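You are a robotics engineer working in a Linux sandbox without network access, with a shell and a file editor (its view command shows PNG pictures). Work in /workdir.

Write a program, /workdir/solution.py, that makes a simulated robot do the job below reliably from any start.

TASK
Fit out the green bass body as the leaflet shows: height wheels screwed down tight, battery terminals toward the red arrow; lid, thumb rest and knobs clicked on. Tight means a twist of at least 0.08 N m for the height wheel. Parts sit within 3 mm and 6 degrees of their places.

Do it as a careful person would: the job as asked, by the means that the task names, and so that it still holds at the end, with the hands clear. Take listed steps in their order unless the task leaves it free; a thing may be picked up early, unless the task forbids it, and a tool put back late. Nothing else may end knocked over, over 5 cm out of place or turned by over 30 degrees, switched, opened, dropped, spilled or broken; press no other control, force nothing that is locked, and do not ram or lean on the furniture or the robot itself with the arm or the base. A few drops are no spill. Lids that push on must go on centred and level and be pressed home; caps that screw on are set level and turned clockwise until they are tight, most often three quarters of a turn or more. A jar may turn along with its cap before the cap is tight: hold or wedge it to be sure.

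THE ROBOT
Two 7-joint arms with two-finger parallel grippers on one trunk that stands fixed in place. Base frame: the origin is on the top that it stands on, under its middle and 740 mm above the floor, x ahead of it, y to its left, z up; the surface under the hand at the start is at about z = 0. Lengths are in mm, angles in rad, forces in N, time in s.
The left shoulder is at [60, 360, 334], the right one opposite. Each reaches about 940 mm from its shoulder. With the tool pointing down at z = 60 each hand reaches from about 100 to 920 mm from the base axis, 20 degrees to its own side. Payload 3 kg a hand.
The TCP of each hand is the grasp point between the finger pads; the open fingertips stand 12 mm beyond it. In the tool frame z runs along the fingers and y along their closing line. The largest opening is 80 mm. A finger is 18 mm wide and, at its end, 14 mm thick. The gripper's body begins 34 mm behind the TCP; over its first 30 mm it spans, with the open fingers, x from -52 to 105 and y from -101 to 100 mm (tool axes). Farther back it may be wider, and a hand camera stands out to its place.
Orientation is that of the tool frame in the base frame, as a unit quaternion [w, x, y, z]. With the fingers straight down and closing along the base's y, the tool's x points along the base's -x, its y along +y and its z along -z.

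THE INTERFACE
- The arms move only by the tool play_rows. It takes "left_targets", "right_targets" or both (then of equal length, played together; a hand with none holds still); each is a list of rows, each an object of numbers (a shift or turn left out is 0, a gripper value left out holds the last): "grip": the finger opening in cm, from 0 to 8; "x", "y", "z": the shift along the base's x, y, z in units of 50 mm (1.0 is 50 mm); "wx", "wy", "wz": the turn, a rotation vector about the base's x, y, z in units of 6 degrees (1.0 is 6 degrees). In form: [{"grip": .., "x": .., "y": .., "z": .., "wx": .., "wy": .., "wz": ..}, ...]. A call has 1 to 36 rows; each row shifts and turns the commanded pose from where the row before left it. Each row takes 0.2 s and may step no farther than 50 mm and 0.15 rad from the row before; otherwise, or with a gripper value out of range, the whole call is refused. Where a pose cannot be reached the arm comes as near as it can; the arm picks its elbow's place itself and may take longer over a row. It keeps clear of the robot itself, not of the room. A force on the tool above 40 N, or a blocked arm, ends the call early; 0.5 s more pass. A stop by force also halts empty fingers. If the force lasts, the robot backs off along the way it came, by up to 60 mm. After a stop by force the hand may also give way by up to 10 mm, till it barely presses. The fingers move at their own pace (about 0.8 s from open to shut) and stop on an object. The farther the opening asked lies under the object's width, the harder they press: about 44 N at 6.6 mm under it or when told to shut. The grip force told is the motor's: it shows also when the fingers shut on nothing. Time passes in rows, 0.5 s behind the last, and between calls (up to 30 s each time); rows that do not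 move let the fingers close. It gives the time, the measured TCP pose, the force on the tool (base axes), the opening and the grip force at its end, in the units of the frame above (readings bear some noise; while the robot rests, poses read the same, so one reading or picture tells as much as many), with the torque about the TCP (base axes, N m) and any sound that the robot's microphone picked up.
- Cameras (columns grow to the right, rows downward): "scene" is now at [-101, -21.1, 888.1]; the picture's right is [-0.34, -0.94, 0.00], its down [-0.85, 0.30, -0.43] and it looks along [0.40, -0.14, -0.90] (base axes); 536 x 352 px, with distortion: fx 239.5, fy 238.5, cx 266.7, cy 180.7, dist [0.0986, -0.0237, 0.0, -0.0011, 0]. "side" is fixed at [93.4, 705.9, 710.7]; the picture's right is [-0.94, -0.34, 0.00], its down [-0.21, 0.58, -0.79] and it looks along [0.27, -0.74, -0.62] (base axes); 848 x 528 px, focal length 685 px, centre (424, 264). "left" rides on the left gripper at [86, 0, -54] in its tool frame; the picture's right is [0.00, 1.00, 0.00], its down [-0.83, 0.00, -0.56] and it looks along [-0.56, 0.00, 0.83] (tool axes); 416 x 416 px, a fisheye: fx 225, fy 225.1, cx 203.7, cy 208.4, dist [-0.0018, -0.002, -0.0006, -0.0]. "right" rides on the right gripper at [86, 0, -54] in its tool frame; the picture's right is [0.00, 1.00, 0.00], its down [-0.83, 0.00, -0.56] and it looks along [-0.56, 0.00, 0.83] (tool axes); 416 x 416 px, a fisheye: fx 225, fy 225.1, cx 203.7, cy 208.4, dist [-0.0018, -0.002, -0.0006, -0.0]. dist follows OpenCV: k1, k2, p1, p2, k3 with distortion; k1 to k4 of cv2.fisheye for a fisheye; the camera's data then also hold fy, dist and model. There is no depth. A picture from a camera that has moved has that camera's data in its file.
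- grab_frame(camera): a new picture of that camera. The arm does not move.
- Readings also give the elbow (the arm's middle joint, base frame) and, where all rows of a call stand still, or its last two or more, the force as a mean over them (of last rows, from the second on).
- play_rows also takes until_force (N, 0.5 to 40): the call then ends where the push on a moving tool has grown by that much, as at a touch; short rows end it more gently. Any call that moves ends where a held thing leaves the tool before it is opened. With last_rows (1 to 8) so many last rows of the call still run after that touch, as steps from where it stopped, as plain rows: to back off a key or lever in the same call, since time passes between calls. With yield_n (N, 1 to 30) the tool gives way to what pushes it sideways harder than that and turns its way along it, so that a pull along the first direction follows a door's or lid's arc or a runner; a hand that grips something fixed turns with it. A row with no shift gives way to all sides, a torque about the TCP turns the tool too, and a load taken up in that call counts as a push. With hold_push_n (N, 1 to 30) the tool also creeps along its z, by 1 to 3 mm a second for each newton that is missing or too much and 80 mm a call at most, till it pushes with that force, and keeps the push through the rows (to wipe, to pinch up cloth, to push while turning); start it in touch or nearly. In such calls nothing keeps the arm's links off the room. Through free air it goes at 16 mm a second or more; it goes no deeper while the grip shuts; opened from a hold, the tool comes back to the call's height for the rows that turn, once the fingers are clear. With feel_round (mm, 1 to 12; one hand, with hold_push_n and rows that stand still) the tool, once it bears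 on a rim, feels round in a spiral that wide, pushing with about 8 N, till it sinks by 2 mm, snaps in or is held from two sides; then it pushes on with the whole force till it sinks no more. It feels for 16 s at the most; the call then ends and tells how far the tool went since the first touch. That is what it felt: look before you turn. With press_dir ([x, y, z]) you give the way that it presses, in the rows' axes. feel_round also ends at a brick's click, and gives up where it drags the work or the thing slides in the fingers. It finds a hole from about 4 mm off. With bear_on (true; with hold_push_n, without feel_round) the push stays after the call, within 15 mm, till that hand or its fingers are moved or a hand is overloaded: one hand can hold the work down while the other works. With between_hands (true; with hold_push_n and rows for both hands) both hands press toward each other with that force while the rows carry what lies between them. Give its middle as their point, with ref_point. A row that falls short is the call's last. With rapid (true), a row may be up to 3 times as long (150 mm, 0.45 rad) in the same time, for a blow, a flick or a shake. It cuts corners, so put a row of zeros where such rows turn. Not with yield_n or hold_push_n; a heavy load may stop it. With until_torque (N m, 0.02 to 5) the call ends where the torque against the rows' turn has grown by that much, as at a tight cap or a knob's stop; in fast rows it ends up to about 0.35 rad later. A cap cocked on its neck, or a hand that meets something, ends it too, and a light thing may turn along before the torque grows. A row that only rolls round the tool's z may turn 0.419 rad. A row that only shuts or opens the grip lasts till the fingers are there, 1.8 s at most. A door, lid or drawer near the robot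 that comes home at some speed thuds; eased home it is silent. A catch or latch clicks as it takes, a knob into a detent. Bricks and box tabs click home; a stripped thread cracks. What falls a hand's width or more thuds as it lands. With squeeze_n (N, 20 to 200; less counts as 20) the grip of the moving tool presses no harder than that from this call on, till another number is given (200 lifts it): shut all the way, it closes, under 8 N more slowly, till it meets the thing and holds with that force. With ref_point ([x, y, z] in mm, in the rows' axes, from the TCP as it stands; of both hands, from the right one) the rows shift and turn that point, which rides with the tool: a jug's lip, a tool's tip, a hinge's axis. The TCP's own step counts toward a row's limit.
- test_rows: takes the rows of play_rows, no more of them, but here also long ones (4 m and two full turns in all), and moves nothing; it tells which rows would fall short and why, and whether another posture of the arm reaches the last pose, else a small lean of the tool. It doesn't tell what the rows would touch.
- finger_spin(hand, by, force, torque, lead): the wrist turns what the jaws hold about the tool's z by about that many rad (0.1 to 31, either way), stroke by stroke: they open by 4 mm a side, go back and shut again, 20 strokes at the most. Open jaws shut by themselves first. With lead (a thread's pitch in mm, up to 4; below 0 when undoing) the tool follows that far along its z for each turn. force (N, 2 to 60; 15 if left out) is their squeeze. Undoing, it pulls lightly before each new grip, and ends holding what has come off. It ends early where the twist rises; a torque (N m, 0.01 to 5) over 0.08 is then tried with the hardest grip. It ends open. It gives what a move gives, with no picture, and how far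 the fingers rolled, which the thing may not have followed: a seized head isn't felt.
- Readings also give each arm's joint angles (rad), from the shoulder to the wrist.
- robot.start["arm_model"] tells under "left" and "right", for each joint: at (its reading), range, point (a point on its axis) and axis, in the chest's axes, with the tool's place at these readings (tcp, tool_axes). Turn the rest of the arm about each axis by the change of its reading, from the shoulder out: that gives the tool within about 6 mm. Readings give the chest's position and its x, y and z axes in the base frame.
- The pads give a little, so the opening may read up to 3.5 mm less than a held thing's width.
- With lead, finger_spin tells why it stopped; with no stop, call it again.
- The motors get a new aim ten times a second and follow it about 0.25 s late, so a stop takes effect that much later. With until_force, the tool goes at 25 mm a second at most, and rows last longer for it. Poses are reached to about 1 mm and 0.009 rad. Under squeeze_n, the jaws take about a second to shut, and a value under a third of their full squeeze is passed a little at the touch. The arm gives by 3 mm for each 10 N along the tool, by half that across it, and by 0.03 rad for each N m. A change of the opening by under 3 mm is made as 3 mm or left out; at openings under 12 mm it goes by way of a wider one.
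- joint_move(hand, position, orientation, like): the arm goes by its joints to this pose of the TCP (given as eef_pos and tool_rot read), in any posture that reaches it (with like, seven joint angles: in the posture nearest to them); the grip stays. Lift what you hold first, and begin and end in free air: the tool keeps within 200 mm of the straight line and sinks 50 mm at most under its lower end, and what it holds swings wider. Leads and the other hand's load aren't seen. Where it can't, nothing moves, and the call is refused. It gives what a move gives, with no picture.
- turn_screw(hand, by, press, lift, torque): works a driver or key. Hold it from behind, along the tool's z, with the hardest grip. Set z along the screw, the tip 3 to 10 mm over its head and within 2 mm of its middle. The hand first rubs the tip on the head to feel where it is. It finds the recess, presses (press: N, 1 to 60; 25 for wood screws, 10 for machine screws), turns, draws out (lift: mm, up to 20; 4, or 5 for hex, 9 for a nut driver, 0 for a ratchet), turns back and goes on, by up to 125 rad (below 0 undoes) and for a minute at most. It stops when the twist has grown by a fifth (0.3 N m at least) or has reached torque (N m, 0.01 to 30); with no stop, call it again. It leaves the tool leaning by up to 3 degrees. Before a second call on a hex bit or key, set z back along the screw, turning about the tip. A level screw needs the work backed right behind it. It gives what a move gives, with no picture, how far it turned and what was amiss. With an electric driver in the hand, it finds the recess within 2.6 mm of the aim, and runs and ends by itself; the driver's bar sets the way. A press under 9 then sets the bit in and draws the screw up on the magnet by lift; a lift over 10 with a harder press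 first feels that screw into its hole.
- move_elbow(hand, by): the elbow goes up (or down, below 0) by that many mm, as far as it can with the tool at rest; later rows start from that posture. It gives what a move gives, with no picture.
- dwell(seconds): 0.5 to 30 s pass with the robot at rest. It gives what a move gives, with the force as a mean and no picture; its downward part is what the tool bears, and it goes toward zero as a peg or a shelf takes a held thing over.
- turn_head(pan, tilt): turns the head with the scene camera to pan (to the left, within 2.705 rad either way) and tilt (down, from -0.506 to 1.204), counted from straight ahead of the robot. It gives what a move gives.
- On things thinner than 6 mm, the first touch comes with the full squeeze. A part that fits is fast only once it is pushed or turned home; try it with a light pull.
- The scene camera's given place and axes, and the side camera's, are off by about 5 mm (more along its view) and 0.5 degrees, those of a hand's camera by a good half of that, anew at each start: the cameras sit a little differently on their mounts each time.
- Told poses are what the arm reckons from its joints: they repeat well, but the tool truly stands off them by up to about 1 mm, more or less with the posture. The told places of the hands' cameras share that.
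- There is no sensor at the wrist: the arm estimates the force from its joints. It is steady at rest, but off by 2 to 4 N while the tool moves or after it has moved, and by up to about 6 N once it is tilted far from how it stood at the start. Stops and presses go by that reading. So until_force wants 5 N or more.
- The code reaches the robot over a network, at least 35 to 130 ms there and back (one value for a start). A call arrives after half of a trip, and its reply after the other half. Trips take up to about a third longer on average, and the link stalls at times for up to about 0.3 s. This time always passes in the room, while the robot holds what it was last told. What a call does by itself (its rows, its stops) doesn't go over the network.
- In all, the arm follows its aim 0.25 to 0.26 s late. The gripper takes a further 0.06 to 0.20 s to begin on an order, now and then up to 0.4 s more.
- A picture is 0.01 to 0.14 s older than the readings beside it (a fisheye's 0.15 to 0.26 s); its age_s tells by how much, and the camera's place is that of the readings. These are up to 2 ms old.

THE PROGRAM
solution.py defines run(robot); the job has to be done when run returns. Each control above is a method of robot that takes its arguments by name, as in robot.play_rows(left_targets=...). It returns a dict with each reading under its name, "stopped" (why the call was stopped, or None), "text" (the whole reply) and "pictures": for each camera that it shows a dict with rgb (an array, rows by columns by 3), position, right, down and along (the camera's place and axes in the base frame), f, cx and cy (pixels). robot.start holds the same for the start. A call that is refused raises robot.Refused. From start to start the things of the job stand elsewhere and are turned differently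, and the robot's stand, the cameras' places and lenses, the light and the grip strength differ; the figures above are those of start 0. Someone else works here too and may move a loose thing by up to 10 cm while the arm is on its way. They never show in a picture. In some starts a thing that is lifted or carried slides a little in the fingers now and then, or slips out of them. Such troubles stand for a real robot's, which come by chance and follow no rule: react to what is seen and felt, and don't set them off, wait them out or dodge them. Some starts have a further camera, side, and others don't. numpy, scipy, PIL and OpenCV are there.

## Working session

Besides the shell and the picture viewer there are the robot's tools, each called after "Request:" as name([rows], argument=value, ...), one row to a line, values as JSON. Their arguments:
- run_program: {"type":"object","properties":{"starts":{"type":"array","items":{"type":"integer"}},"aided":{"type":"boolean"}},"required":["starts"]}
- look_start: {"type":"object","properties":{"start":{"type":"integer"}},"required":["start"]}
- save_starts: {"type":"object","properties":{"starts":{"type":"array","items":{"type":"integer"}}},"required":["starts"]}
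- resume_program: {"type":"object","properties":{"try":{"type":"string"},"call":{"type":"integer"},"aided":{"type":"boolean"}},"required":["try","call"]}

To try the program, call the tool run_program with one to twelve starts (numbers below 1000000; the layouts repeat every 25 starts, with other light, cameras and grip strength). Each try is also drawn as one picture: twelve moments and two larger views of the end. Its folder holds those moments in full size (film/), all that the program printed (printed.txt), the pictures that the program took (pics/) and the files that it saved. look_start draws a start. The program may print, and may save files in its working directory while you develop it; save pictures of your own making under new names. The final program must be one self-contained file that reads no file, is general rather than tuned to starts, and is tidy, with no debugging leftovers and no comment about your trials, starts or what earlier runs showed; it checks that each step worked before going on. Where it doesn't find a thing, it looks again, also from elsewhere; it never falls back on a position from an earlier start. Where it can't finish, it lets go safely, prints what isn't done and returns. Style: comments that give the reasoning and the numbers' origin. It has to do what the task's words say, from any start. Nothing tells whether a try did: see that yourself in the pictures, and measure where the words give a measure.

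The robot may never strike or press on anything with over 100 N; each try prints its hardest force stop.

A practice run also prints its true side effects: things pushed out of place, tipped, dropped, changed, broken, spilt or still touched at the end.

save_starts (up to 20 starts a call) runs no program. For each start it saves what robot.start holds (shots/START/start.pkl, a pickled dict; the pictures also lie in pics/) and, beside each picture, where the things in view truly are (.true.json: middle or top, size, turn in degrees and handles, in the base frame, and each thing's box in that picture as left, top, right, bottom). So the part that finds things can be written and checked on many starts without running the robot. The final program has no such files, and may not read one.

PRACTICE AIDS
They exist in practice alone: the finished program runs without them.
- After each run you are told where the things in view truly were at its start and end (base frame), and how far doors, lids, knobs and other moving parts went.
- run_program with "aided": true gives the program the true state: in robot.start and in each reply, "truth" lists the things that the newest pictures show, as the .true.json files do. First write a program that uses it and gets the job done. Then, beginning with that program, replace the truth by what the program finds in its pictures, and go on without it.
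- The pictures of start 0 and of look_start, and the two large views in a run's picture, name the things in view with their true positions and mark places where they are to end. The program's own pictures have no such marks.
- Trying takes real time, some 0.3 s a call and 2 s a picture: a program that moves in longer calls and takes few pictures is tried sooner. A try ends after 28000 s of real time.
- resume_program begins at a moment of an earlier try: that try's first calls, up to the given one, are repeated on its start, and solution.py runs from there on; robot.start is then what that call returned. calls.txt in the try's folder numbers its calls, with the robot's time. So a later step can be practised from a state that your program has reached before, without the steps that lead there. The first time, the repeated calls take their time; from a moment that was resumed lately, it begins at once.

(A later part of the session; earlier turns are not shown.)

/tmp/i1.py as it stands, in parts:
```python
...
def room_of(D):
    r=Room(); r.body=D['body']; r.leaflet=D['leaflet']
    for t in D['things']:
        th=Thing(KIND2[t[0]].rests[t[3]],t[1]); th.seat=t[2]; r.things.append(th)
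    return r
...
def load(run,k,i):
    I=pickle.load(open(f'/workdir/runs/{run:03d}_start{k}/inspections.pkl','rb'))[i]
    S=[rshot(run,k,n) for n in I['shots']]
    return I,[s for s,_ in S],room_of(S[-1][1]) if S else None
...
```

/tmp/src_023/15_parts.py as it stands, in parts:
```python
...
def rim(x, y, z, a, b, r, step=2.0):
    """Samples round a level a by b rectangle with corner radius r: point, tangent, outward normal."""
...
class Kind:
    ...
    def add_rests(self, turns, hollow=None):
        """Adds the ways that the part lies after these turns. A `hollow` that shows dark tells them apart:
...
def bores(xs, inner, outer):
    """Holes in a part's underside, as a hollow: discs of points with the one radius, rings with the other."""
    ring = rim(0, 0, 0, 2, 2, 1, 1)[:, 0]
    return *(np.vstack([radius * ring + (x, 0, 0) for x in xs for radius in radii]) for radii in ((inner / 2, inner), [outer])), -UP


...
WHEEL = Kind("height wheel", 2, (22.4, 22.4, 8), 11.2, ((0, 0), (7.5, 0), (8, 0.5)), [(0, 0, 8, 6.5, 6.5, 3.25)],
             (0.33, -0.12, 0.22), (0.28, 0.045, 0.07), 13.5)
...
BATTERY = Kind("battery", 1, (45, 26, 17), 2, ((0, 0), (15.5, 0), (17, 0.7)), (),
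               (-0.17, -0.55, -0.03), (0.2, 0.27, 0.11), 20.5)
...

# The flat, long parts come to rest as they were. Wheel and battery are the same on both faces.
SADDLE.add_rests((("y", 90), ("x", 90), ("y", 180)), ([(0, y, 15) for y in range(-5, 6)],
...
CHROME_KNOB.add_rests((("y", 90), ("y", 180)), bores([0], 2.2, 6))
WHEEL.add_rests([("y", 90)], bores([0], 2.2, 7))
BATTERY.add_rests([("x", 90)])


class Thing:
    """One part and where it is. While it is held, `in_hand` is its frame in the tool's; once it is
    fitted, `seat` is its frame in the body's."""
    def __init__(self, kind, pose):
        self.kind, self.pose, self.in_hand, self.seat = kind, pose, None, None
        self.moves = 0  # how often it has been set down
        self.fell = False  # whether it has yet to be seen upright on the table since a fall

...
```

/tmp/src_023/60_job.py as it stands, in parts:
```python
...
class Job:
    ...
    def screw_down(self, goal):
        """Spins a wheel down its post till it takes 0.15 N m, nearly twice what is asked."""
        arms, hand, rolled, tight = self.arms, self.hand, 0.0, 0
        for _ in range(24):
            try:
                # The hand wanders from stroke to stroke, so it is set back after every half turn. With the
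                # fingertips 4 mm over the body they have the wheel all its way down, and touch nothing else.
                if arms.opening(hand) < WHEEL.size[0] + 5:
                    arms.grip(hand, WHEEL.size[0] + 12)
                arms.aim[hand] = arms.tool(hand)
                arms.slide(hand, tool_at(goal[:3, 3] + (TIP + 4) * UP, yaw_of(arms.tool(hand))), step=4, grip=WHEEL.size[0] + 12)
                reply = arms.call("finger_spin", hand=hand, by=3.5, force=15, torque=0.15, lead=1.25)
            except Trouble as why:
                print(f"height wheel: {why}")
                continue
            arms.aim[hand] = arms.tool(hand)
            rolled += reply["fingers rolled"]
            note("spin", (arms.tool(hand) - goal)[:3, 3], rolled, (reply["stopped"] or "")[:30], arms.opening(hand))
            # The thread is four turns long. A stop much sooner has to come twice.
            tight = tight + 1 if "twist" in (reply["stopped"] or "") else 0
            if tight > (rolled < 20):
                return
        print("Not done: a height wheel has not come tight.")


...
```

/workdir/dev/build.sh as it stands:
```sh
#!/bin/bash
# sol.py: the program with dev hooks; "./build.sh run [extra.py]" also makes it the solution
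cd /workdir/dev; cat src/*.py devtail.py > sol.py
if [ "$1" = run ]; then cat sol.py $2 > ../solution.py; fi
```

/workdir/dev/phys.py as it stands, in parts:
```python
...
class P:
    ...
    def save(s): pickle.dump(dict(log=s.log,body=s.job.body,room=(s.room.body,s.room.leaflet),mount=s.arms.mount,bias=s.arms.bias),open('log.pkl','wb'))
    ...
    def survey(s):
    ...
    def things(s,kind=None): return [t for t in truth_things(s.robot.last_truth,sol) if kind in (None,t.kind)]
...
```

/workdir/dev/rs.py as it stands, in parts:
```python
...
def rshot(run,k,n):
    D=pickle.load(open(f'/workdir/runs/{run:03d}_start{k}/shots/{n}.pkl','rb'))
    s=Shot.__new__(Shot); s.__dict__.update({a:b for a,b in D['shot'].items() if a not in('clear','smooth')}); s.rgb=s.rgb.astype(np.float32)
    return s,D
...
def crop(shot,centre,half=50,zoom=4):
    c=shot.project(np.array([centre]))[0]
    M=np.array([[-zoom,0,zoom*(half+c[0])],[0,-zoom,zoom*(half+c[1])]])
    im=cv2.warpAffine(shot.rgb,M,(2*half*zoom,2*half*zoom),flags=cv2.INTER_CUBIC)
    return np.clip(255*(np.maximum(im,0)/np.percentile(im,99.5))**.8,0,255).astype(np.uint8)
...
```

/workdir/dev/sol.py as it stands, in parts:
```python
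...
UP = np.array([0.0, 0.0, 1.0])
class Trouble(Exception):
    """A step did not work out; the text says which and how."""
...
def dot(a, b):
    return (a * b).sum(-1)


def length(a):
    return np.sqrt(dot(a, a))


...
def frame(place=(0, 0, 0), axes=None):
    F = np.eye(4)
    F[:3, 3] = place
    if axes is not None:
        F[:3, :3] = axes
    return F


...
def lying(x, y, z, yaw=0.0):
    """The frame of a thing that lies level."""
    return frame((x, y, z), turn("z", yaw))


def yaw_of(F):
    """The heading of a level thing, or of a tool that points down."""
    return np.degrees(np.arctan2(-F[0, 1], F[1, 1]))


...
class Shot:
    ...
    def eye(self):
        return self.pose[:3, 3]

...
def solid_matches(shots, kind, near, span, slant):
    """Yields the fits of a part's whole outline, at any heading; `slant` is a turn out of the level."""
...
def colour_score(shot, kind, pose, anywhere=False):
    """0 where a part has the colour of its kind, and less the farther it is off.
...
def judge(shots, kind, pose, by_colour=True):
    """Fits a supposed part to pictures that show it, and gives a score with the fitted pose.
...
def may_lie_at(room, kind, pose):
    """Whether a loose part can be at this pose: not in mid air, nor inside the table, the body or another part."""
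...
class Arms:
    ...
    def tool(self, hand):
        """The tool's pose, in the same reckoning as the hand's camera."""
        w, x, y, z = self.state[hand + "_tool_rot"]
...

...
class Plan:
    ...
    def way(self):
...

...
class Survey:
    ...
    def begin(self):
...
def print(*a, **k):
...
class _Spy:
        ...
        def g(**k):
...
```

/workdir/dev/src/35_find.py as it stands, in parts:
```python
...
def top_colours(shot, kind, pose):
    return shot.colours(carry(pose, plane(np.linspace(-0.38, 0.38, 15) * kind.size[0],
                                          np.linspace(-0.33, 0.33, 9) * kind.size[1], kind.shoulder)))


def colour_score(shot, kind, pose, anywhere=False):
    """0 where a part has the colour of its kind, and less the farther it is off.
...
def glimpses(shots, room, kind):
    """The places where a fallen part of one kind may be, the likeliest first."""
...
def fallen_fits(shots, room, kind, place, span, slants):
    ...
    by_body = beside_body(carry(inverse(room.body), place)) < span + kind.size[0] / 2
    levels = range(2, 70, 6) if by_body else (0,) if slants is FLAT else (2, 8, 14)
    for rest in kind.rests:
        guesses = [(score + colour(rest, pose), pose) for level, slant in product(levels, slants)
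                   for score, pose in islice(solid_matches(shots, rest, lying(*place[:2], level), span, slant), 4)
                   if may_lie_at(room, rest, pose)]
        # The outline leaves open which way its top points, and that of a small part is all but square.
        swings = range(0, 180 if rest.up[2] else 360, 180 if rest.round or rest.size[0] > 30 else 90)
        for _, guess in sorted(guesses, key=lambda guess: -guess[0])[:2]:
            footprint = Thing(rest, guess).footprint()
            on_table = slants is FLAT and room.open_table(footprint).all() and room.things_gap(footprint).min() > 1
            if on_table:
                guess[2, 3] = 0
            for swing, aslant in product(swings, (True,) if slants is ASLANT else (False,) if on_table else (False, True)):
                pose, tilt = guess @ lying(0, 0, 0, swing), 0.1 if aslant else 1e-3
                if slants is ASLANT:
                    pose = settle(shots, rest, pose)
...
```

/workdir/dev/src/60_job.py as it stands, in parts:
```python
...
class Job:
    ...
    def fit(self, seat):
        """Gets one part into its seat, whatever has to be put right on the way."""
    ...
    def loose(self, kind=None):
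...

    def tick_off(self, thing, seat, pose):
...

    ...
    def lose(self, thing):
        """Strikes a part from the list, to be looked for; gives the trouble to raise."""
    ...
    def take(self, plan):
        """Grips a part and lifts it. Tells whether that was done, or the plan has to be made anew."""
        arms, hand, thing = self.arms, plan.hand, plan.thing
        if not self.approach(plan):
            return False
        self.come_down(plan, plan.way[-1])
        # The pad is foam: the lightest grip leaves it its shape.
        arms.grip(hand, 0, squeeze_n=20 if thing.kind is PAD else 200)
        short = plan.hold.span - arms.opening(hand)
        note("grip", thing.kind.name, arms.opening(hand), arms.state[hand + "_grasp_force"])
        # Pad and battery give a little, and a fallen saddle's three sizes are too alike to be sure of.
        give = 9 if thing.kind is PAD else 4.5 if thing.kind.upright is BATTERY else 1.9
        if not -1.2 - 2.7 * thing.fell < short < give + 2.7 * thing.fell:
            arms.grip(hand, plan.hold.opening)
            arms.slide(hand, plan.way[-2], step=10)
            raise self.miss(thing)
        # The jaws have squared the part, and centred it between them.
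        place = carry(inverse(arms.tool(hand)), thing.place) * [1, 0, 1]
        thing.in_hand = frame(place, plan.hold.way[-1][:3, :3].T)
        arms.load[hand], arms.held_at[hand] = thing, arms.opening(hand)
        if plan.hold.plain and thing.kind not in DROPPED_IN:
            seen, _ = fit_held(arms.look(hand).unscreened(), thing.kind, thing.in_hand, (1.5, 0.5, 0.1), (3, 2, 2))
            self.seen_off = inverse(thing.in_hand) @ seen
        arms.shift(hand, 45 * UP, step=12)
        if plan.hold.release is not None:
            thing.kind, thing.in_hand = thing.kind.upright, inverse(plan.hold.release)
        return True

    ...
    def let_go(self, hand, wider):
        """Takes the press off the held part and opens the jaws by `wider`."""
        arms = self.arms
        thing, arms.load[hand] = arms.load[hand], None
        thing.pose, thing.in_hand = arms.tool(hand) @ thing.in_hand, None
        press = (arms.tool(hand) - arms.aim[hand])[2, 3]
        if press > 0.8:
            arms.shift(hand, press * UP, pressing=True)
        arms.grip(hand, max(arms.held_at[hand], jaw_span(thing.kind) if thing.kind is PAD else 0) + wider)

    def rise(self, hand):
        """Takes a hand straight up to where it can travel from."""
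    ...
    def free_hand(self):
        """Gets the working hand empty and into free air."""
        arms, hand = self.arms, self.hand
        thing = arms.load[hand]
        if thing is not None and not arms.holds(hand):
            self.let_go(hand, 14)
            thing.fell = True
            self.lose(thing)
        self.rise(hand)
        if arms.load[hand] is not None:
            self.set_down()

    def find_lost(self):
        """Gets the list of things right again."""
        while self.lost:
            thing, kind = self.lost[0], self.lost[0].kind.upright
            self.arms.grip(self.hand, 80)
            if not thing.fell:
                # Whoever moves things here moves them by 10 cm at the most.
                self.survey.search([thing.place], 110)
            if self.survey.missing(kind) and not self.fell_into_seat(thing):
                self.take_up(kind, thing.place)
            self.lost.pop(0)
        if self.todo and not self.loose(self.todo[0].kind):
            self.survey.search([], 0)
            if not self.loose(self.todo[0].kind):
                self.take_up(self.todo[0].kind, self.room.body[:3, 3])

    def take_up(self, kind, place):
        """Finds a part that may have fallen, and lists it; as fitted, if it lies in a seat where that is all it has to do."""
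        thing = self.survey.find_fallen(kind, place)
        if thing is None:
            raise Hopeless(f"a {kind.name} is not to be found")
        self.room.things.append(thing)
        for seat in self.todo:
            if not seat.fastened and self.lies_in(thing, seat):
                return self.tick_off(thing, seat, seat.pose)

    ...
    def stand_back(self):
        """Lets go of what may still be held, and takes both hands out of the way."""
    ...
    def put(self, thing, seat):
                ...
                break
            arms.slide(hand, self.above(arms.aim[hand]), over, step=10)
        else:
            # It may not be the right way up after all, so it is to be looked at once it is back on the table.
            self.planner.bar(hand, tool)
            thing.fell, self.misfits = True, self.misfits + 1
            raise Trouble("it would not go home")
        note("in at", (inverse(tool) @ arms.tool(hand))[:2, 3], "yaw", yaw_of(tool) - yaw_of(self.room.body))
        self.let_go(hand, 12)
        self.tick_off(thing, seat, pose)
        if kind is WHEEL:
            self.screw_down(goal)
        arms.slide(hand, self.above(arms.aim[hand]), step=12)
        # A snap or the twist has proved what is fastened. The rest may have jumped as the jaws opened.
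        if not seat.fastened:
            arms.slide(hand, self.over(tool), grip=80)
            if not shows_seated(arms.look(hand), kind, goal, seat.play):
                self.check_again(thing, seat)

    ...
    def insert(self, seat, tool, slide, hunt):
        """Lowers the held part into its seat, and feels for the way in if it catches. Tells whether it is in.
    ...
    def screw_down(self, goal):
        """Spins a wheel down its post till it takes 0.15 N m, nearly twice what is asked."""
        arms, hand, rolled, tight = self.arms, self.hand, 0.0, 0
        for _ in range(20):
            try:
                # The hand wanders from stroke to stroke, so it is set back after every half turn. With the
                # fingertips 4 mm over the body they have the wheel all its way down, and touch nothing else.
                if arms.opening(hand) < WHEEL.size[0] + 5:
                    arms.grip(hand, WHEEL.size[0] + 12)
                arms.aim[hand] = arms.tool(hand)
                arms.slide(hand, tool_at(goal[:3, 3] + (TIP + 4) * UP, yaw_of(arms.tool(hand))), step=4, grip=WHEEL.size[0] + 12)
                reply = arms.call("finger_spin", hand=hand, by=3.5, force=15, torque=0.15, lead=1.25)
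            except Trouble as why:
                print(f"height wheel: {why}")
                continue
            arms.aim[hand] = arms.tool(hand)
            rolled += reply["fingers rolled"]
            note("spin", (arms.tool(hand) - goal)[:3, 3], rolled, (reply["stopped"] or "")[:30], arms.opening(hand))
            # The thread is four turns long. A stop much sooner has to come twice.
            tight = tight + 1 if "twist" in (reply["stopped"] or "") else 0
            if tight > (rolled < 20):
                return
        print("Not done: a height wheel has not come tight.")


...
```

```bash
cd /workdir/dev; python3 - <<'E'
import sys; sys.path.insert(0,'/tmp'); from ed import *
sub('15_parts.py','''WHEEL.add_rests([("y", 90)], bores([0], 2.2, 7))
BATTERY.add_rests([("x", 90)])
''','''BATTERY.add_rests([("x", 90)])
WHEEL.add_rests((("y", 90), ("y", 180)), bores([0], 2.2, 7))
# A wheel's thread takes from one side only, but no picture tells which, so this rest is not looked for.
WHEEL_ON_HEAD = WHEEL.rests.pop()
''')
sub('15_parts.py','''Wheel and battery are the same on both faces.''','''The battery is the same on both faces.''')
sub('15_parts.py','''        self.fell = False  # whether''','''        self.top = None  # where its top points, in the tool's frame or the base's; known from its grip till it slips
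        self.fell = False  # whether''')
sub('60_job.py','''        thing.in_hand = frame(place, plan.hold.way[-1][:3, :3].T)
''','''        thing.in_hand = frame(place, plan.hold.way[-1][:3, :3].T)
        thing.top = thing.in_hand[:3, :3] @ thing.kind.up
''')
sub('60_job.py','''        thing.pose, thing.in_hand = arms.tool(hand) @ thing.in_hand, None
''','''        thing.pose, thing.in_hand, thing.top = arms.tool(hand) @ thing.in_hand, None, arms.tool(hand)[:3, :3] @ thing.top
''')
sub('60_job.py','''            thing.fell = True
            self.lose(thing)
        self.rise(hand)''','''            thing.fell, thing.top = True, None
            self.lose(thing)
        self.rise(hand)''')
sub('60_job.py','''                self.take_up(kind, thing.place)
''','''                self.take_up(kind, thing.place, thing.top)
''')
sub('60_job.py','''    def take_up(self, kind, place):
        """Finds a part that may have fallen, and lists it; as fitted, if it lies in a seat where that is all it has to do."""
''','''    def take_up(self, kind, place, top=None):
        """Finds a part that may have fallen, and lists it; as fitted, if it lies in a seat where that is all it has to do.
        A wheel is taken to lie the way that is nearer to where its `top` pointed."""
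''')
sub('60_job.py','''        self.room.things.append(thing)
        for seat in self.todo:
            if not seat.fastened and''','''        if kind is WHEEL and top is not None and dot(thing.pose[:3, :3] @ thing.kind.up, top) < 0:
            thing.kind = WHEEL_ON_HEAD if thing.kind is WHEEL else thing.kind
            thing.pose, thing.fell = thing.pose @ lying(0, 0, 0, 180), True
        self.room.things.append(thing)
        for seat in self.todo:
            if not seat.fastened and''')
sub('60_job.py','''        self.let_go(hand, 12)
        self.tick_off(thing, seat, pose)
        if kind is WHEEL:
            self.screw_down(goal)
        arms.slide''','''        self.let_go(hand, 12)
        if kind is WHEEL and not self.screw_down(goal):
            thing.kind, thing.pose, thing.top = WHEEL_ON_HEAD, self.room.body @ pose, -UP
            thing.fell, self.misfits = True, self.misfits + 1
            raise Trouble("it finds no thread, so it is to be turned over")
        self.tick_off(thing, seat, pose)
        arms.slide''')
sub('60_job.py','''        """Spins a wheel down its post till it takes 0.15 N m, nearly twice what is asked."""''',
'''        """Spins a wheel down its post till it takes 0.15 N m, nearly twice what is asked. Tells whether it did."""''')
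sub('60_job.py','''            if tight > (rolled < 20):
                return
        print("Not done: a height wheel has not come tight.")
''','''            if tight > (rolled < 20) or rolled > 50:
                break
        return tight > 0
''')
sub('60_job.py','''        for _ in range(20):
            try:
                # The hand wanders''','''        for _ in range(24):
            try:
                # The hand wanders''')
E
grep -h "spin" ../runs/024_start*/notes.txt | grep twist | awk '{for(i=1;i<=NF;i++) if($i ~ /\]$/ && i>4){print $(i+1); break}}' | sort -n | tr '\n' ' '
cat > /tmp/xc.py <<'E'

def _experiment(robot):
    job = Job(robot); job.survey.begin()
    job.todo = [s for s in job.todo if s.kind is WHEEL]
    for t in job.loose(WHEEL):
        t.kind, t.fell, t.top = WHEEL_ON_HEAD, True, -UP
    try:
        while job.todo: job.fit(job.todo[0])
    except Hopeless as why: print('HOPELESS', why)
    job.stand_back()
E
./build.sh run /tmp/xc.py
```

```text
24.80 24.80 24.82 24.82 24.82 24.82 24.91 24.98 24.98 25.00 25.00 25.00 25.00 25.00 25.00 25.01 25.01 25.03 25.12 25.17 25.26 25.28 25.96 26.60 
```

Request:
run_program(starts=[158,161], aided=true)

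```text
start 158: the program ran to its end; ended at 2553 s after 1096 calls; force stops 1, the hardest at 40 N; side effects: none; picture: runs/025_start158/film.png
truly, at the start (base frame, mm): pickup pad middle [379.0, -417.0, 6.0], turned -112.0 degrees; soapbar pickup middle [647.0, -577.0, 10.0], turned 144.0 degrees; pickup pad middle [254.0, -501.0, 6.0], turned -102.0 degrees; soapbar pickup middle [534.0, -573.0, 10.0], turned -156.0 degrees; bridge bar middle [373.0, 171.0, 6.0], turned -55.0 degrees; saddle middle [283.0, 264.0, 8.0], turned -20.0 degrees; saddle middle [325.0, 247.0, 8.0], turned 123.0 degrees; saddle middle [267.0, 187.0, 8.0], turned 27.0 degrees; saddle middle [522.0, 307.0, 8.0], turned -49.0 degrees; tailpiece middle [525.0, 238.0, 7.0], turned -95.0 degrees; nine-volt battery middle [164.0, -444.0, 9.0], turned 77.0 degrees; height wheel middle [557.0, 160.0, 4.0], turned -98.0 degrees; height wheel middle [478.0, 127.0, 4.0], turned -139.0 degrees; battery lid middle [399.0, -599.0, 7.0], turned -113.0 degrees; wooden thumb rest middle [475.0, 192.0, 8.0], turned -177.0 degrees; black knurled knob middle [473.0, 368.0, 9.0], turned 177.0 degrees
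truly, at the end (base frame, mm): pickup pad middle [379.0, -417.0, 6.0], turned -112.0 degrees; soapbar pickup middle [647.0, -577.0, 10.0], turned 144.0 degrees; pickup pad middle [254.0, -501.0, 6.0], turned -102.0 degrees; soapbar pickup middle [534.0, -573.0, 10.0], turned -156.0 degrees; bridge bar middle [373.0, 171.0, 6.0], turned -55.0 degrees; saddle middle [283.0, 264.0, 8.0], turned -20.0 degrees; saddle middle [325.0, 247.0, 8.0], turned 123.0 degrees; saddle middle [267.0, 187.0, 8.0], turned 27.0 degrees; saddle middle [522.0, 307.0, 8.0], turned -49.0 degrees; tailpiece middle [525.0, 238.0, 7.0], turned -95.0 degrees; nine-volt battery middle [164.0, -444.0, 9.0], turned 77.0 degrees; height wheel middle [327.0, -3.0, 49.0], turned 180.0 degrees; height wheel middle [419.0, -2.0, 49.0], turned 99.0 degrees; battery lid middle [399.0, -599.0, 7.0], turned -113.0 degrees; wooden thumb rest middle [475.0, 192.0, 8.0], turned -177.0 degrees; black knurled knob middle [473.0, 368.0, 9.0], turned 177.0 degrees
done 19 troubles 4 sim 2553.4 real 2832 ['height wheel: it finds no thread, so it is to be turned over', 'height wheel: the height wheel is no longer where it was']

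start 161: the program ran to its end; ended at 1038 s after 579 calls; force stops 0; side effects: none; picture: runs/025_start161/film.png
truly, at the start (base frame, mm): pickup pad middle [437.0, -494.0, 6.0], turned -81.0 degrees; soapbar pickup middle [401.0, -411.0, 10.0], turned -96.0 degrees; pickup pad middle [196.0, -437.0, 6.0], turned -98.0 degrees; soapbar pickup middle [558.0, -551.0, 10.0], turned -142.0 degrees; bridge bar middle [403.0, 241.0, 6.0], turned 163.0 degrees; saddle middle [465.0, 114.0, 8.0], turned -49.0 degrees; saddle middle [267.0, 309.0, 8.0], turned 169.0 degrees; saddle middle [560.0, 116.0, 8.0], turned 148.0 degrees; saddle middle [613.0, 150.0, 8.0], turned -59.0 degrees; tailpiece middle [352.0, 365.0, 7.0], turned -97.0 degrees; nine-volt battery middle [344.0, -580.0, 9.0], turned 51.0 degrees; height wheel middle [243.0, 201.0, 4.0], turned 20.0 degrees; height wheel middle [307.0, 235.0, 4.0], turned -63.0 degrees; battery lid middle [422.0, -575.0, 7.0], turned 49.0 degrees; wooden thumb rest middle [189.0, 238.0, 8.0], turned 62.0 degrees; black knurled knob middle [469.0, 217.0, 9.0], turned -9.0 degrees
truly, at the end (base frame, mm): pickup pad middle [437.0, -494.0, 6.0], turned -81.0 degrees; soapbar pickup middle [401.0, -411.0, 10.0], turned -96.0 degrees; pickup pad middle [196.0, -437.0, 6.0], turned -98.0 degrees; soapbar pickup middle [558.0, -551.0, 10.0], turned -142.0 degrees; bridge bar middle [403.0, 241.0, 6.0], turned 163.0 degrees; saddle middle [465.0, 114.0, 8.0], turned -49.0 degrees; saddle middle [267.0, 309.0, 8.0], turned 169.0 degrees; saddle middle [560.0, 116.0, 8.0], turned 148.0 degrees; saddle middle [613.0, 150.0, 8.0], turned -59.0 degrees; tailpiece middle [352.0, 365.0, 7.0], turned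 -97.0 degrees; nine-volt battery middle [344.0, -580.0, 9.0], turned 51.0 degrees; height wheel middle [510.0, 274.0, 12.0], turned 141.0 degrees; height wheel middle [476.0, 338.0, 12.0], turned 175.0 degrees; battery lid middle [422.0, -575.0, 7.0], turned 49.0 degrees; wooden thumb rest middle [189.0, 238.0, 8.0], turned 62.0 degrees; black knurled knob middle [469.0, 217.0, 9.0], turned -9.0 degrees
done 17 troubles 1 sim 1037.3 real 1169 ['HOPELESS a height wheel is not to be found']
```

```bash
cd /workdir/runs; for k in 158 161; do echo == $k; grep -E "plan|TRUE |!!|grip|set |twist" 025_start$k/notes.txt | sed -E "s/array//g; s/np.float64//g; s/\[([0-9]+) t=[0-9]+ /[\1 /; s/ +/ /g; s/height wheel//; s/[(),']//g; s/\[ /[/g; s/([0-9]{2,})\.[0-9]*/\1/g" | cut -c1-120 | awk -v k=$k 'NR<=(k==158?46:30)'; done
```

```text
== 158
[86 s24] plan  [557 161] left tip cost 1.1 yaw -0 lean 29 open 36
[94 s25] grip  21 35
[101 s25] set [580 167] 1.10
[117 s28] TRUE  [582 156 12] yaw -32 tilt 90 FOUND 1.48 [1. 0. 0.] [582 156 11 ] 58
[119 s28] plan  [478 127] left tip cost 3.2 yaw -60 lean 29 open 36
[128 s29] grip  21 35
[135 s29] set [433 285] -0.39
[152 s33] TRUE  [428 294 12] yaw 177 tilt 90 FOUND 1.57 [1. 0. 0.] [427 294 11 ] -92
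[154 s33] plan  [428 294] left tip cost 0.7 yaw 88 lean -45 open 36
[163 s34] grip  21 35
[169 s34] set [438 297] -0.81
[184 s38] TRUE  [436 297 4.] yaw -142 tilt 180 FOUND 1.42 [0. 0. 1.] [435 297 4. ] 0
[186 s38] plan  [582 156] left awkward cost 3.3 yaw 58 lean -12 open 36
[193 s39] grip  21 34
[198 s39] set [574 158] 0.83
[214 s42] TRUE  [574 157 12] yaw 178 tilt 90 FOUND 1.52 [1. 0. 0.] [573  157 11 ] 88
[216 s42] plan  [573 157] left tip cost 0.9 yaw -92 lean 29 open 36
[225 s43] grip  21 34
[227 s43] !! : the left arm was stopped: stopped left hand: the force on the tool passed its limit at 40 N the readings 
[232 s43] set [613 182] -0.53
[248 s46] TRUE  [615 177 4.] yaw -30 tilt 180 FOUND 1.42 [0. 0. 1.] [614 177 4. ] 0
[250 s46] plan  [435 297] left plain cost 0.5 yaw -150 lean -0 open 36
[259 s48] grip  21 35
[299 s50] !! : it finds no thread so it is to be turned over
[304 s50] plan  [420 -1.] right tip cost 1.3 yaw 120 lean -45 open 36
[312 s51] grip  21 34
[317 s51] set [178 108] -0.70
[333 s55] TRUE  [177 100 12] yaw 158 tilt 90 FOUND 1.20 [1. 0. 0.] [175 100 11 ] -111
[335 s55] plan  [175 101] right awkward cost 3.4 yaw -21 lean 0 open 22
[342 s56] grip  7.80 35
[346 s56] set [173 138] -1.02
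[358 s59] TRUE  [175 137 11] yaw 158 tilt 90 FOUND 1.22 [1. 0. 0.] [174 138 11 ] 71
[362 s59] plan  [174 138] left tip cost 1.9 yaw 71 lean 29 open 36
[372 s60] grip  21 35
[379 s60] set [416 282] -1.03
[393 s63] TRUE  [416 279 4.] yaw 129 tilt 0 FOUND 1.52 [0. 0. 1.] [415 278 4. ] 0
[395 s63] plan  [415 279] left plain cost 0.4 yaw 150 lean 0 open 36
[404 s65] grip  21 35
[430 s67] spin [-0.54 0.83 15] 24 the twist at the wrist rose to 34
[433 s67] plan  [614 177] left plain cost 0.4 yaw -105 lean -0 open 36
[444 s69] grip  21 34
[485 s71] !! : it finds no thread so it is to be turned over
[490 s71] plan  [328 -1.] right tip cost 1.3 yaw 120 lean -45 open 36
[498 s72] grip  21 34
[504 s72] set [193 146] -0.32
[517 s75] TRUE  [195 155 12] yaw 177 tilt 90 FOUND 1.25 [1. 0. 0.] [194 156 11 ] -94
== 161
[163 s35] plan  [307 236] left tip cost 0.5 yaw -60 lean -45 open 36
[171 s36] grip  21 36
[178 s36] set [476 346] 0.79
[191 s39] TRUE  [476 338 12] yaw 175 tilt 90 FOUND 1.42 [1. 0. 0.] [475 338 11 ] -95
[193 s39] plan  [243 201] left tip cost 0.4 yaw 30 lean -45 open 36
[201 s40] grip  21 36
[208 s40] set [509 266] 0.95
[224 s44] TRUE  [510 274 12] yaw 141 tilt 90 FOUND 0.18 None
[239 s49] TRUE  [476 338 12] yaw 175 tilt 90 FOUND 0.37 None
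[248 s52] TRUE  [510 274 12] yaw 141 tilt 90 FOUND 0.29 None
[270 s56] TRUE  [476 338 12] yaw 175 tilt 90 FOUND 0 None
[302 s63] TRUE  [510 274 12] yaw 141 tilt 90 FOUND 0.44 None
[313 s66] TRUE  [510 274 12] yaw 141 tilt 90 FOUND 0.70 [1. 0. 0.] [444 54 9.02] 180
[323 s69] TRUE  [510 274 12] yaw 141 tilt 90 FOUND 0.49 None
[411 s87] TRUE  [510 274 12] yaw 141 tilt 90 FOUND 0.16 None
[427 s91] TRUE  [510 274 12] yaw 141 tilt 90 FOUND 0.37 None
[438 s94] TRUE  [476 338 12] yaw 175 tilt 90 FOUND 0.12 None
[555 s117] TRUE  [510 274 12] yaw 141 tilt 90 FOUND 0.38 None
[565 s120] TRUE  [510 274 12] yaw 141 tilt 90 FOUND 0.47 None
[576 s123] TRUE  [510 274 12] yaw 141 tilt 90 FOUND 0.44 None
[576 s123] !! HOPELESS a  is not to be found
```

```bash
cd /workdir/runs; grep -E "^\[224 " 025_start161/notes.txt | cut -c1-150 | head -24; cd ../dev; python3 - <<'E'
import sys; sys.path.insert(0,'/tmp'); from i1 import *
from PIL import Image
L=pickle.load(open('/workdir/runs/025_start161/inspections.pkl','rb'))
i=[n for n,I in enumerate(L) if 44 in I['shots']][0]; print(i)
I,shots,room=load(25,161,i); print(I['place'],I['true']['centre'])
I0,s0,_=load(25,161,i-1)
Image.fromarray(np.vstack([np.hstack([crop(s,np.array(I['true']['centre']),30,4) for s in shots]),np.hstack([crop(s,np.array(I0['true']['centre']),30,4) for s in (s0+s0)[:len(shots)]])])).save('/tmp/a.png')
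E
grep -E "plan|TRUE |!!|grip|set |twist" ../runs/025_start158/notes.txt | sed -E "s/array//g; s/np.float64//g; s/\[([0-9]+) t=[0-9]+ /[\1 /; s/ +/ /g; s/height wheel//; s/[(),']//g; s/\[ /[/g; s/([0-9]{2,})\.[0-9]*/\1/g" | cut -c1-120 | awk 'NR>46' | grep -E "TRUE|!!" | head -22
```

```text
[224 t=357 s44] fit height wheel [0. 0. 1.] [504.27 266.05  -0.  ] 0.00 0.00 0.28 -0.45 0.00
[224 t=357 s44] fit height wheel [0. 0. 1.] [511.62 277.74  -0.  ] -0.00 0.01 0.33 -0.60 0.00
[224 t=357 s44] fit height wheel [1. 0. 0.] [505.63 268.98  -0.  ] 43.02 0.02 0.50 -0.22 0.00
[224 t=357 s44] fit height wheel [1. 0. 0.] [503.97 269.32   0.  ] 134.11 0.01 0.15 -0.17 -0.17
[224 t=357 s44] fit height wheel [1. 0. 0.] [505.49 268.86  -0.  ] -137.63 0.02 0.48 -0.22 -0.40
[224 t=357 s44] fit height wheel [1. 0. 0.] [504.07 269.18   0.  ] -45.50 0.00 0.16 -0.17 0.00
[224 t=357 s44] fit height wheel [1. 0. 0.] [511.82 277.47  -0.  ] 76.05 0.00 0.43 -0.32 -0.14
[224 t=357 s44] fit height wheel [1. 0. 0.] [510.84 277.41  -0.  ] 158.96 0.00 0.25 -0.18 0.10
[224 t=357 s44] fit height wheel [1. 0. 0.] [511.88 277.2    0.  ] -105.20 0.01 0.46 -0.33 -0.15
[224 t=357 s44] fit height wheel [1. 0. 0.] [510.62 277.59  -0.  ] -24.57 0.01 0.30 -0.16 -0.40
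[224 t=357 s44] TRUE ('height wheel', array([510., 274.,  12.]), 'yaw', 141.0, 'tilt', 90) FOUND 0.18 None
1
[516.01 274.87  -0.55] [510.0, 274.0, 12.0]
[542 s79] TRUE  [195 157 11] yaw 146 tilt 90 FOUND 0.27 None
[555 s80] TRUE  [195 157 11] yaw 146 tilt 90 FOUND 0 None
[576 s83] TRUE  [195 157 11] yaw 146 tilt 90 FOUND 0.72 [1. 0. 0.] [215 82 9.73] 180
[592 s87] TRUE  [195 157 11] yaw 146 tilt 90 FOUND 0.24 None
[642 s95] TRUE  [195 157 11] yaw 146 tilt 90 FOUND 0 None
[663 s98] TRUE  [195 157 11] yaw 146 tilt 90 FOUND 0 None
[672 s100] TRUE  [195 157 11] yaw 146 tilt 90 FOUND 0 None
[747 s118] TRUE  [195 157 11] yaw 146 tilt 90 FOUND 0 None
[760 s121] TRUE  [195 157 11] yaw 146 tilt 90 FOUND 0.26 None
[771 s124] TRUE  [195 157 11] yaw 146 tilt 90 FOUND 0 None
[894 s150] TRUE  [195 157 11] yaw 146 tilt 90 FOUND 0.58 None
[903 s153] TRUE  [195 157 11] yaw 146 tilt 90 FOUND 0.82 [1. 0. 0.] [413 -5.7  61] -157
[919 s157] TRUE  [195 157 11] yaw 146 tilt 90 FOUND 0.27 None
[925 s158] !! : the height wheel is no longer where it was
[937 s161] TRUE  [195 157 11] yaw 146 tilt 90 FOUND 0.64 [0. 0. 1.] [418 -0.79 57] 0
[956 s166] TRUE  [195 157 11] yaw 146 tilt 90 FOUND 0.49 None
[967 s169] TRUE  [195 157 11] yaw 146 tilt 90 FOUND 0.55 None
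[976 s172] TRUE  [195 157 11] yaw 146 tilt 90 FOUND 0 None
[1025 s183] TRUE  [195 157 11] yaw 146 tilt 90 FOUND 1.62 [1. 0. 0.] [194 157 11 ] 57
[1056 s187] TRUE  [414 276 4.] yaw 180 tilt 0 FOUND 1.51 [0. 0. 1.] [413 275 4. ] 0
```

View /tmp/a.png

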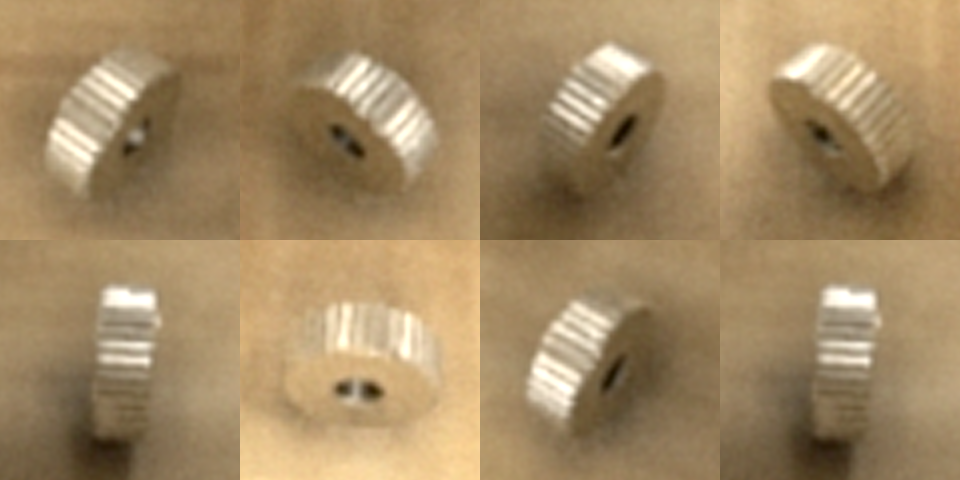

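```bash
cd /workdir/dev; python3 - <<'E'
import sys; sys.path.insert(0,'/tmp'); from ed import *
sub('15_parts.py','''WHEEL_ON_HEAD = WHEEL.rests.pop()
''','''WHEEL_ON_HEAD = WHEEL.rests.pop()
# On its rim, its faces mirror the table. What shows is the band of knurl on top, with the lines across it.
WHEEL.rests[1].top = np.concatenate([rim(0, y, 21, 7, 1.5, 0.01, 2.3) for y in (-6, -3, 0, 3, 6)] + [rim(0, 0, 21, 8, 14, 0.01)])
''')
E
./build.sh; (python3 /tmp/i3.py 25 161 > /tmp/o1.txt 2>&1 &); python3 /tmp/i3.py 25 158:0,1,2,3,4,5,6,7,8,9,10 > /tmp/o2.txt 2>&1;  python3 /tmp/i3.py 23 105:4,10,12 108:4,5 >> /tmp/o2.txt; sleep 20; cat /tmp/o1.txt /tmp/o2.txt | sed -E 's/ +/ /g; s/height //'
```

```text
161 0 n3 T90 1.75 t90 d1.2 1s
161 1 n4 T90 1.47 t90 d0.9 1s
161 2 n4 -- none | 0.37 t26 [133 401 20] 7s
161 3 n3 -- none | none 6s
161 4 n4 -- none | -0.46 t89 [ 84 469 13] 8s
161 5 n3 -- 0.61 t90 [172 109 16] | 0.39 t118 [165 134 9] 15s
161 6 n3 -- 0.60 t90 [170 141 13] | 0.25 t79 [166 146 29] 15s
161 7 n3 -- 0.60 t90 [182 181 15] | -0.10 t34 [158 157 65] 15s
158 0 n3 T90 1.63 t90 d0.9 1s
158 1 n4 T90 1.65 t90 d0.8 1s
158 2 n4 T180 1.42 t0 d0.9 1s
158 3 n3 T90 1.66 t90 d1.1 1s
158 4 n3 T180 1.42 t0 d0.8 1s
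158 5 n4 T90 1.45 t90 d2.2 1s
158 6 n3 T90 1.55 t90 d1.3 1s
158 7 n3 T0 1.52 t0 d0.6 1s
158 8 n3 T90 1.40 t90 d1.9 0s
158 9 n3 T90 1.32 t90 d1.6 1s
105 4 n3 T90 0.69 t90 d5.8 | -0.07 t121 d8.8 15s
105 10 n4 -- 0.65 t0 [ 47 122 57] | 0.05 t91 [ 41 126 61] 16s
105 12 n4 -- 0.65 t0 [ 46 120 58] | 0.21 t50 [ 41 124 59] 18s
108 4 n3 T0 1.35 t0 d0.5 2s
108 5 n4 T0 1.35 t0 d0.7 2s
```

```bash
cd /workdir/dev; python3 - <<'E'
import sys; sys.path.insert(0,'/tmp'); from i1 import *
from PIL import Image
I,shots,room=load(23,105,4); T=I['true']; print(T['centre'],T['yaw'],I['place'],I['found'][1][:3,3],yaw_of(I['found'][1]))
rest=WHEEL.rests[1]
G=[(score,np.mean([colour_score(s,rest,pose,True) for s in shots]),pose) for level in range(2,70,6) for score,pose in islice(solid_matches(shots,rest,lying(*I['place'][:2],level),40,np.eye(3)),4) if may_lie_at(room,rest,pose)]
for s,c,p in sorted(G,key=lambda g:-g[0]-g[1])[:6]: print(round(s,2),round(c,2),p[:3,3].round(1),round(yaw_of(p)))
print(judge(shots,rest,I['found'][1],False)[0], may_lie_at(room,rest,I['found'][1]))
Image.fromarray(np.hstack([crop(s,np.array(T['centre']),30,4) for s in shots])).save('/tmp/a.png')
E
```

```text
[393.0, 162.0, 57.0] 178.0 [397.26 158.7  108.08] [388.77 161.64  54.94] 91.64542437620223
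0.28 0.0 [396.2 160.8  50. ] -90
0.22 0.0 [390.  161.8  50. ] -90
0.5 -0.33 [394.1 161.8  44. ] -90
0.27 -0.29 [398.3 161.8  38. ] 82
0.28 -0.35 [401.4 161.8  44. ] -90
0.2 -0.33 [401.4 164.9  50. ] -75
0.4599597014772953 True
```

View /tmp/a.png

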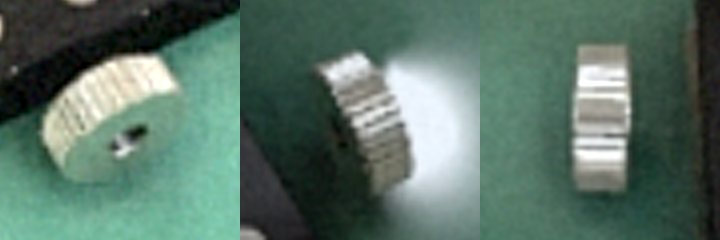

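```bash
cd /workdir/dev; python3 - <<'E'
import sys; sys.path.insert(0,'/tmp'); from ed import *
sub('35_find.py','''kind.size[1], kind.shoulder)))


def colour_score''','''kind.size[1], kind.top[0, 0, 2])))


def colour_score''')
sub('35_find.py','''key=lambda guess: -guess[0])[:2]:''','''key=lambda guess: -guess[0])[:3]:''')
E
./build.sh; (python3 /tmp/i3.py 25 161:0,1,5,6,7 158:0,1,3,5,6,8,9 > /tmp/o1.txt 2>&1 &); python3 /tmp/i3.py 23 105:4,10,12 > /tmp/o2.txt; sleep 25; cat /tmp/o1.txt /tmp/o2.txt | sed -E 's/ +/ /g; s/height //'
python3 - <<'E'
import sys; sys.path.insert(0,'/tmp'); from i1 import *
for k,rng,true in ((161,range(45,120),(510,274)),(158,range(80,180),(195,157))):
  ns=[n for n in rng if not any(n in I['shots'] for I in pickle.load(open(f'/workdir/runs/025_start{k}/inspections.pkl','rb')))]
  groups=np.split(np.array(ns),np.where(np.diff(ns)>1)[0]+1)
  for g in groups[:3]:
    S=[rshot(25,k,n) for n in g]; room=room_of(S[-1][1])
    G=glimpses([s for s,_ in S],room,WHEEL); print(k,g[0],len(g),[int(length(p[:2]-true)) for p in G[:6]])
E
```

```text
161 0 n3 T90 1.82 t90 d1.2 1s
161 1 n4 T90 1.80 t90 d0.9 1s
161 5 n3 -- 0.48 t96 [160 136 16] | 0.34 t118 [165 134 9] 26s
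161 6 n3 -- 0.58 t90 [170 141 13] | 0.31 t79 [166 146 29] 27s
161 7 n3 -- 0.56 t90 [182 181 15] | 0.02 t53 [154 151 60] 20s
158 0 n3 T90 1.94 t90 d0.9 1s
158 1 n4 T90 1.87 t90 d0.8 1s
158 3 n3 T90 1.93 t90 d1.1 1s
158 5 n4 T90 1.73 t90 d2.2 1s
158 6 n3 T90 1.76 t90 d1.3 1s
158 8 n3 T90 1.67 t90 d1.9 1s
158 9 n3 T90 1.70 t90 d1.6 1s
161 11 n3 -- 0.28 t90 [168 112 33] | 0.34 t72 [174 108 23] 21s
161 12 n3 -- 0.53 t90 [180 106 17] | 0.68 t102 [165 120 11] 27s
161 13 n3 -- 0.41 t90 [163 12 13] | -0.36 t56 [133 -9 19] 25s
105 4 n3 T90 1.90 t90 d1.0 3s
105 10 n4 -- 0.70 t0 [ 47 122 58] | -0.12 t34 [ 48 126 63] 30s
105 12 n4 -- 0.65 t0 [ 46 120 58] | 0.21 t50 [ 41 124 59] 34s
161 45 1 [0]
161 57 4 [0, 183, 80]
161 70 15 [2, 837, 849, 637, 561, 855]
158 80 1 [4, 181, 156, 138]
158 88 5 [2, 133, 169, 185, 163, 127]
158 101 15 [3, 229, 155, 703, 274, 185]
```

```bash
cd /workdir/dev; ./build.sh run /tmp/xb.py
```

```text
(no output)
```

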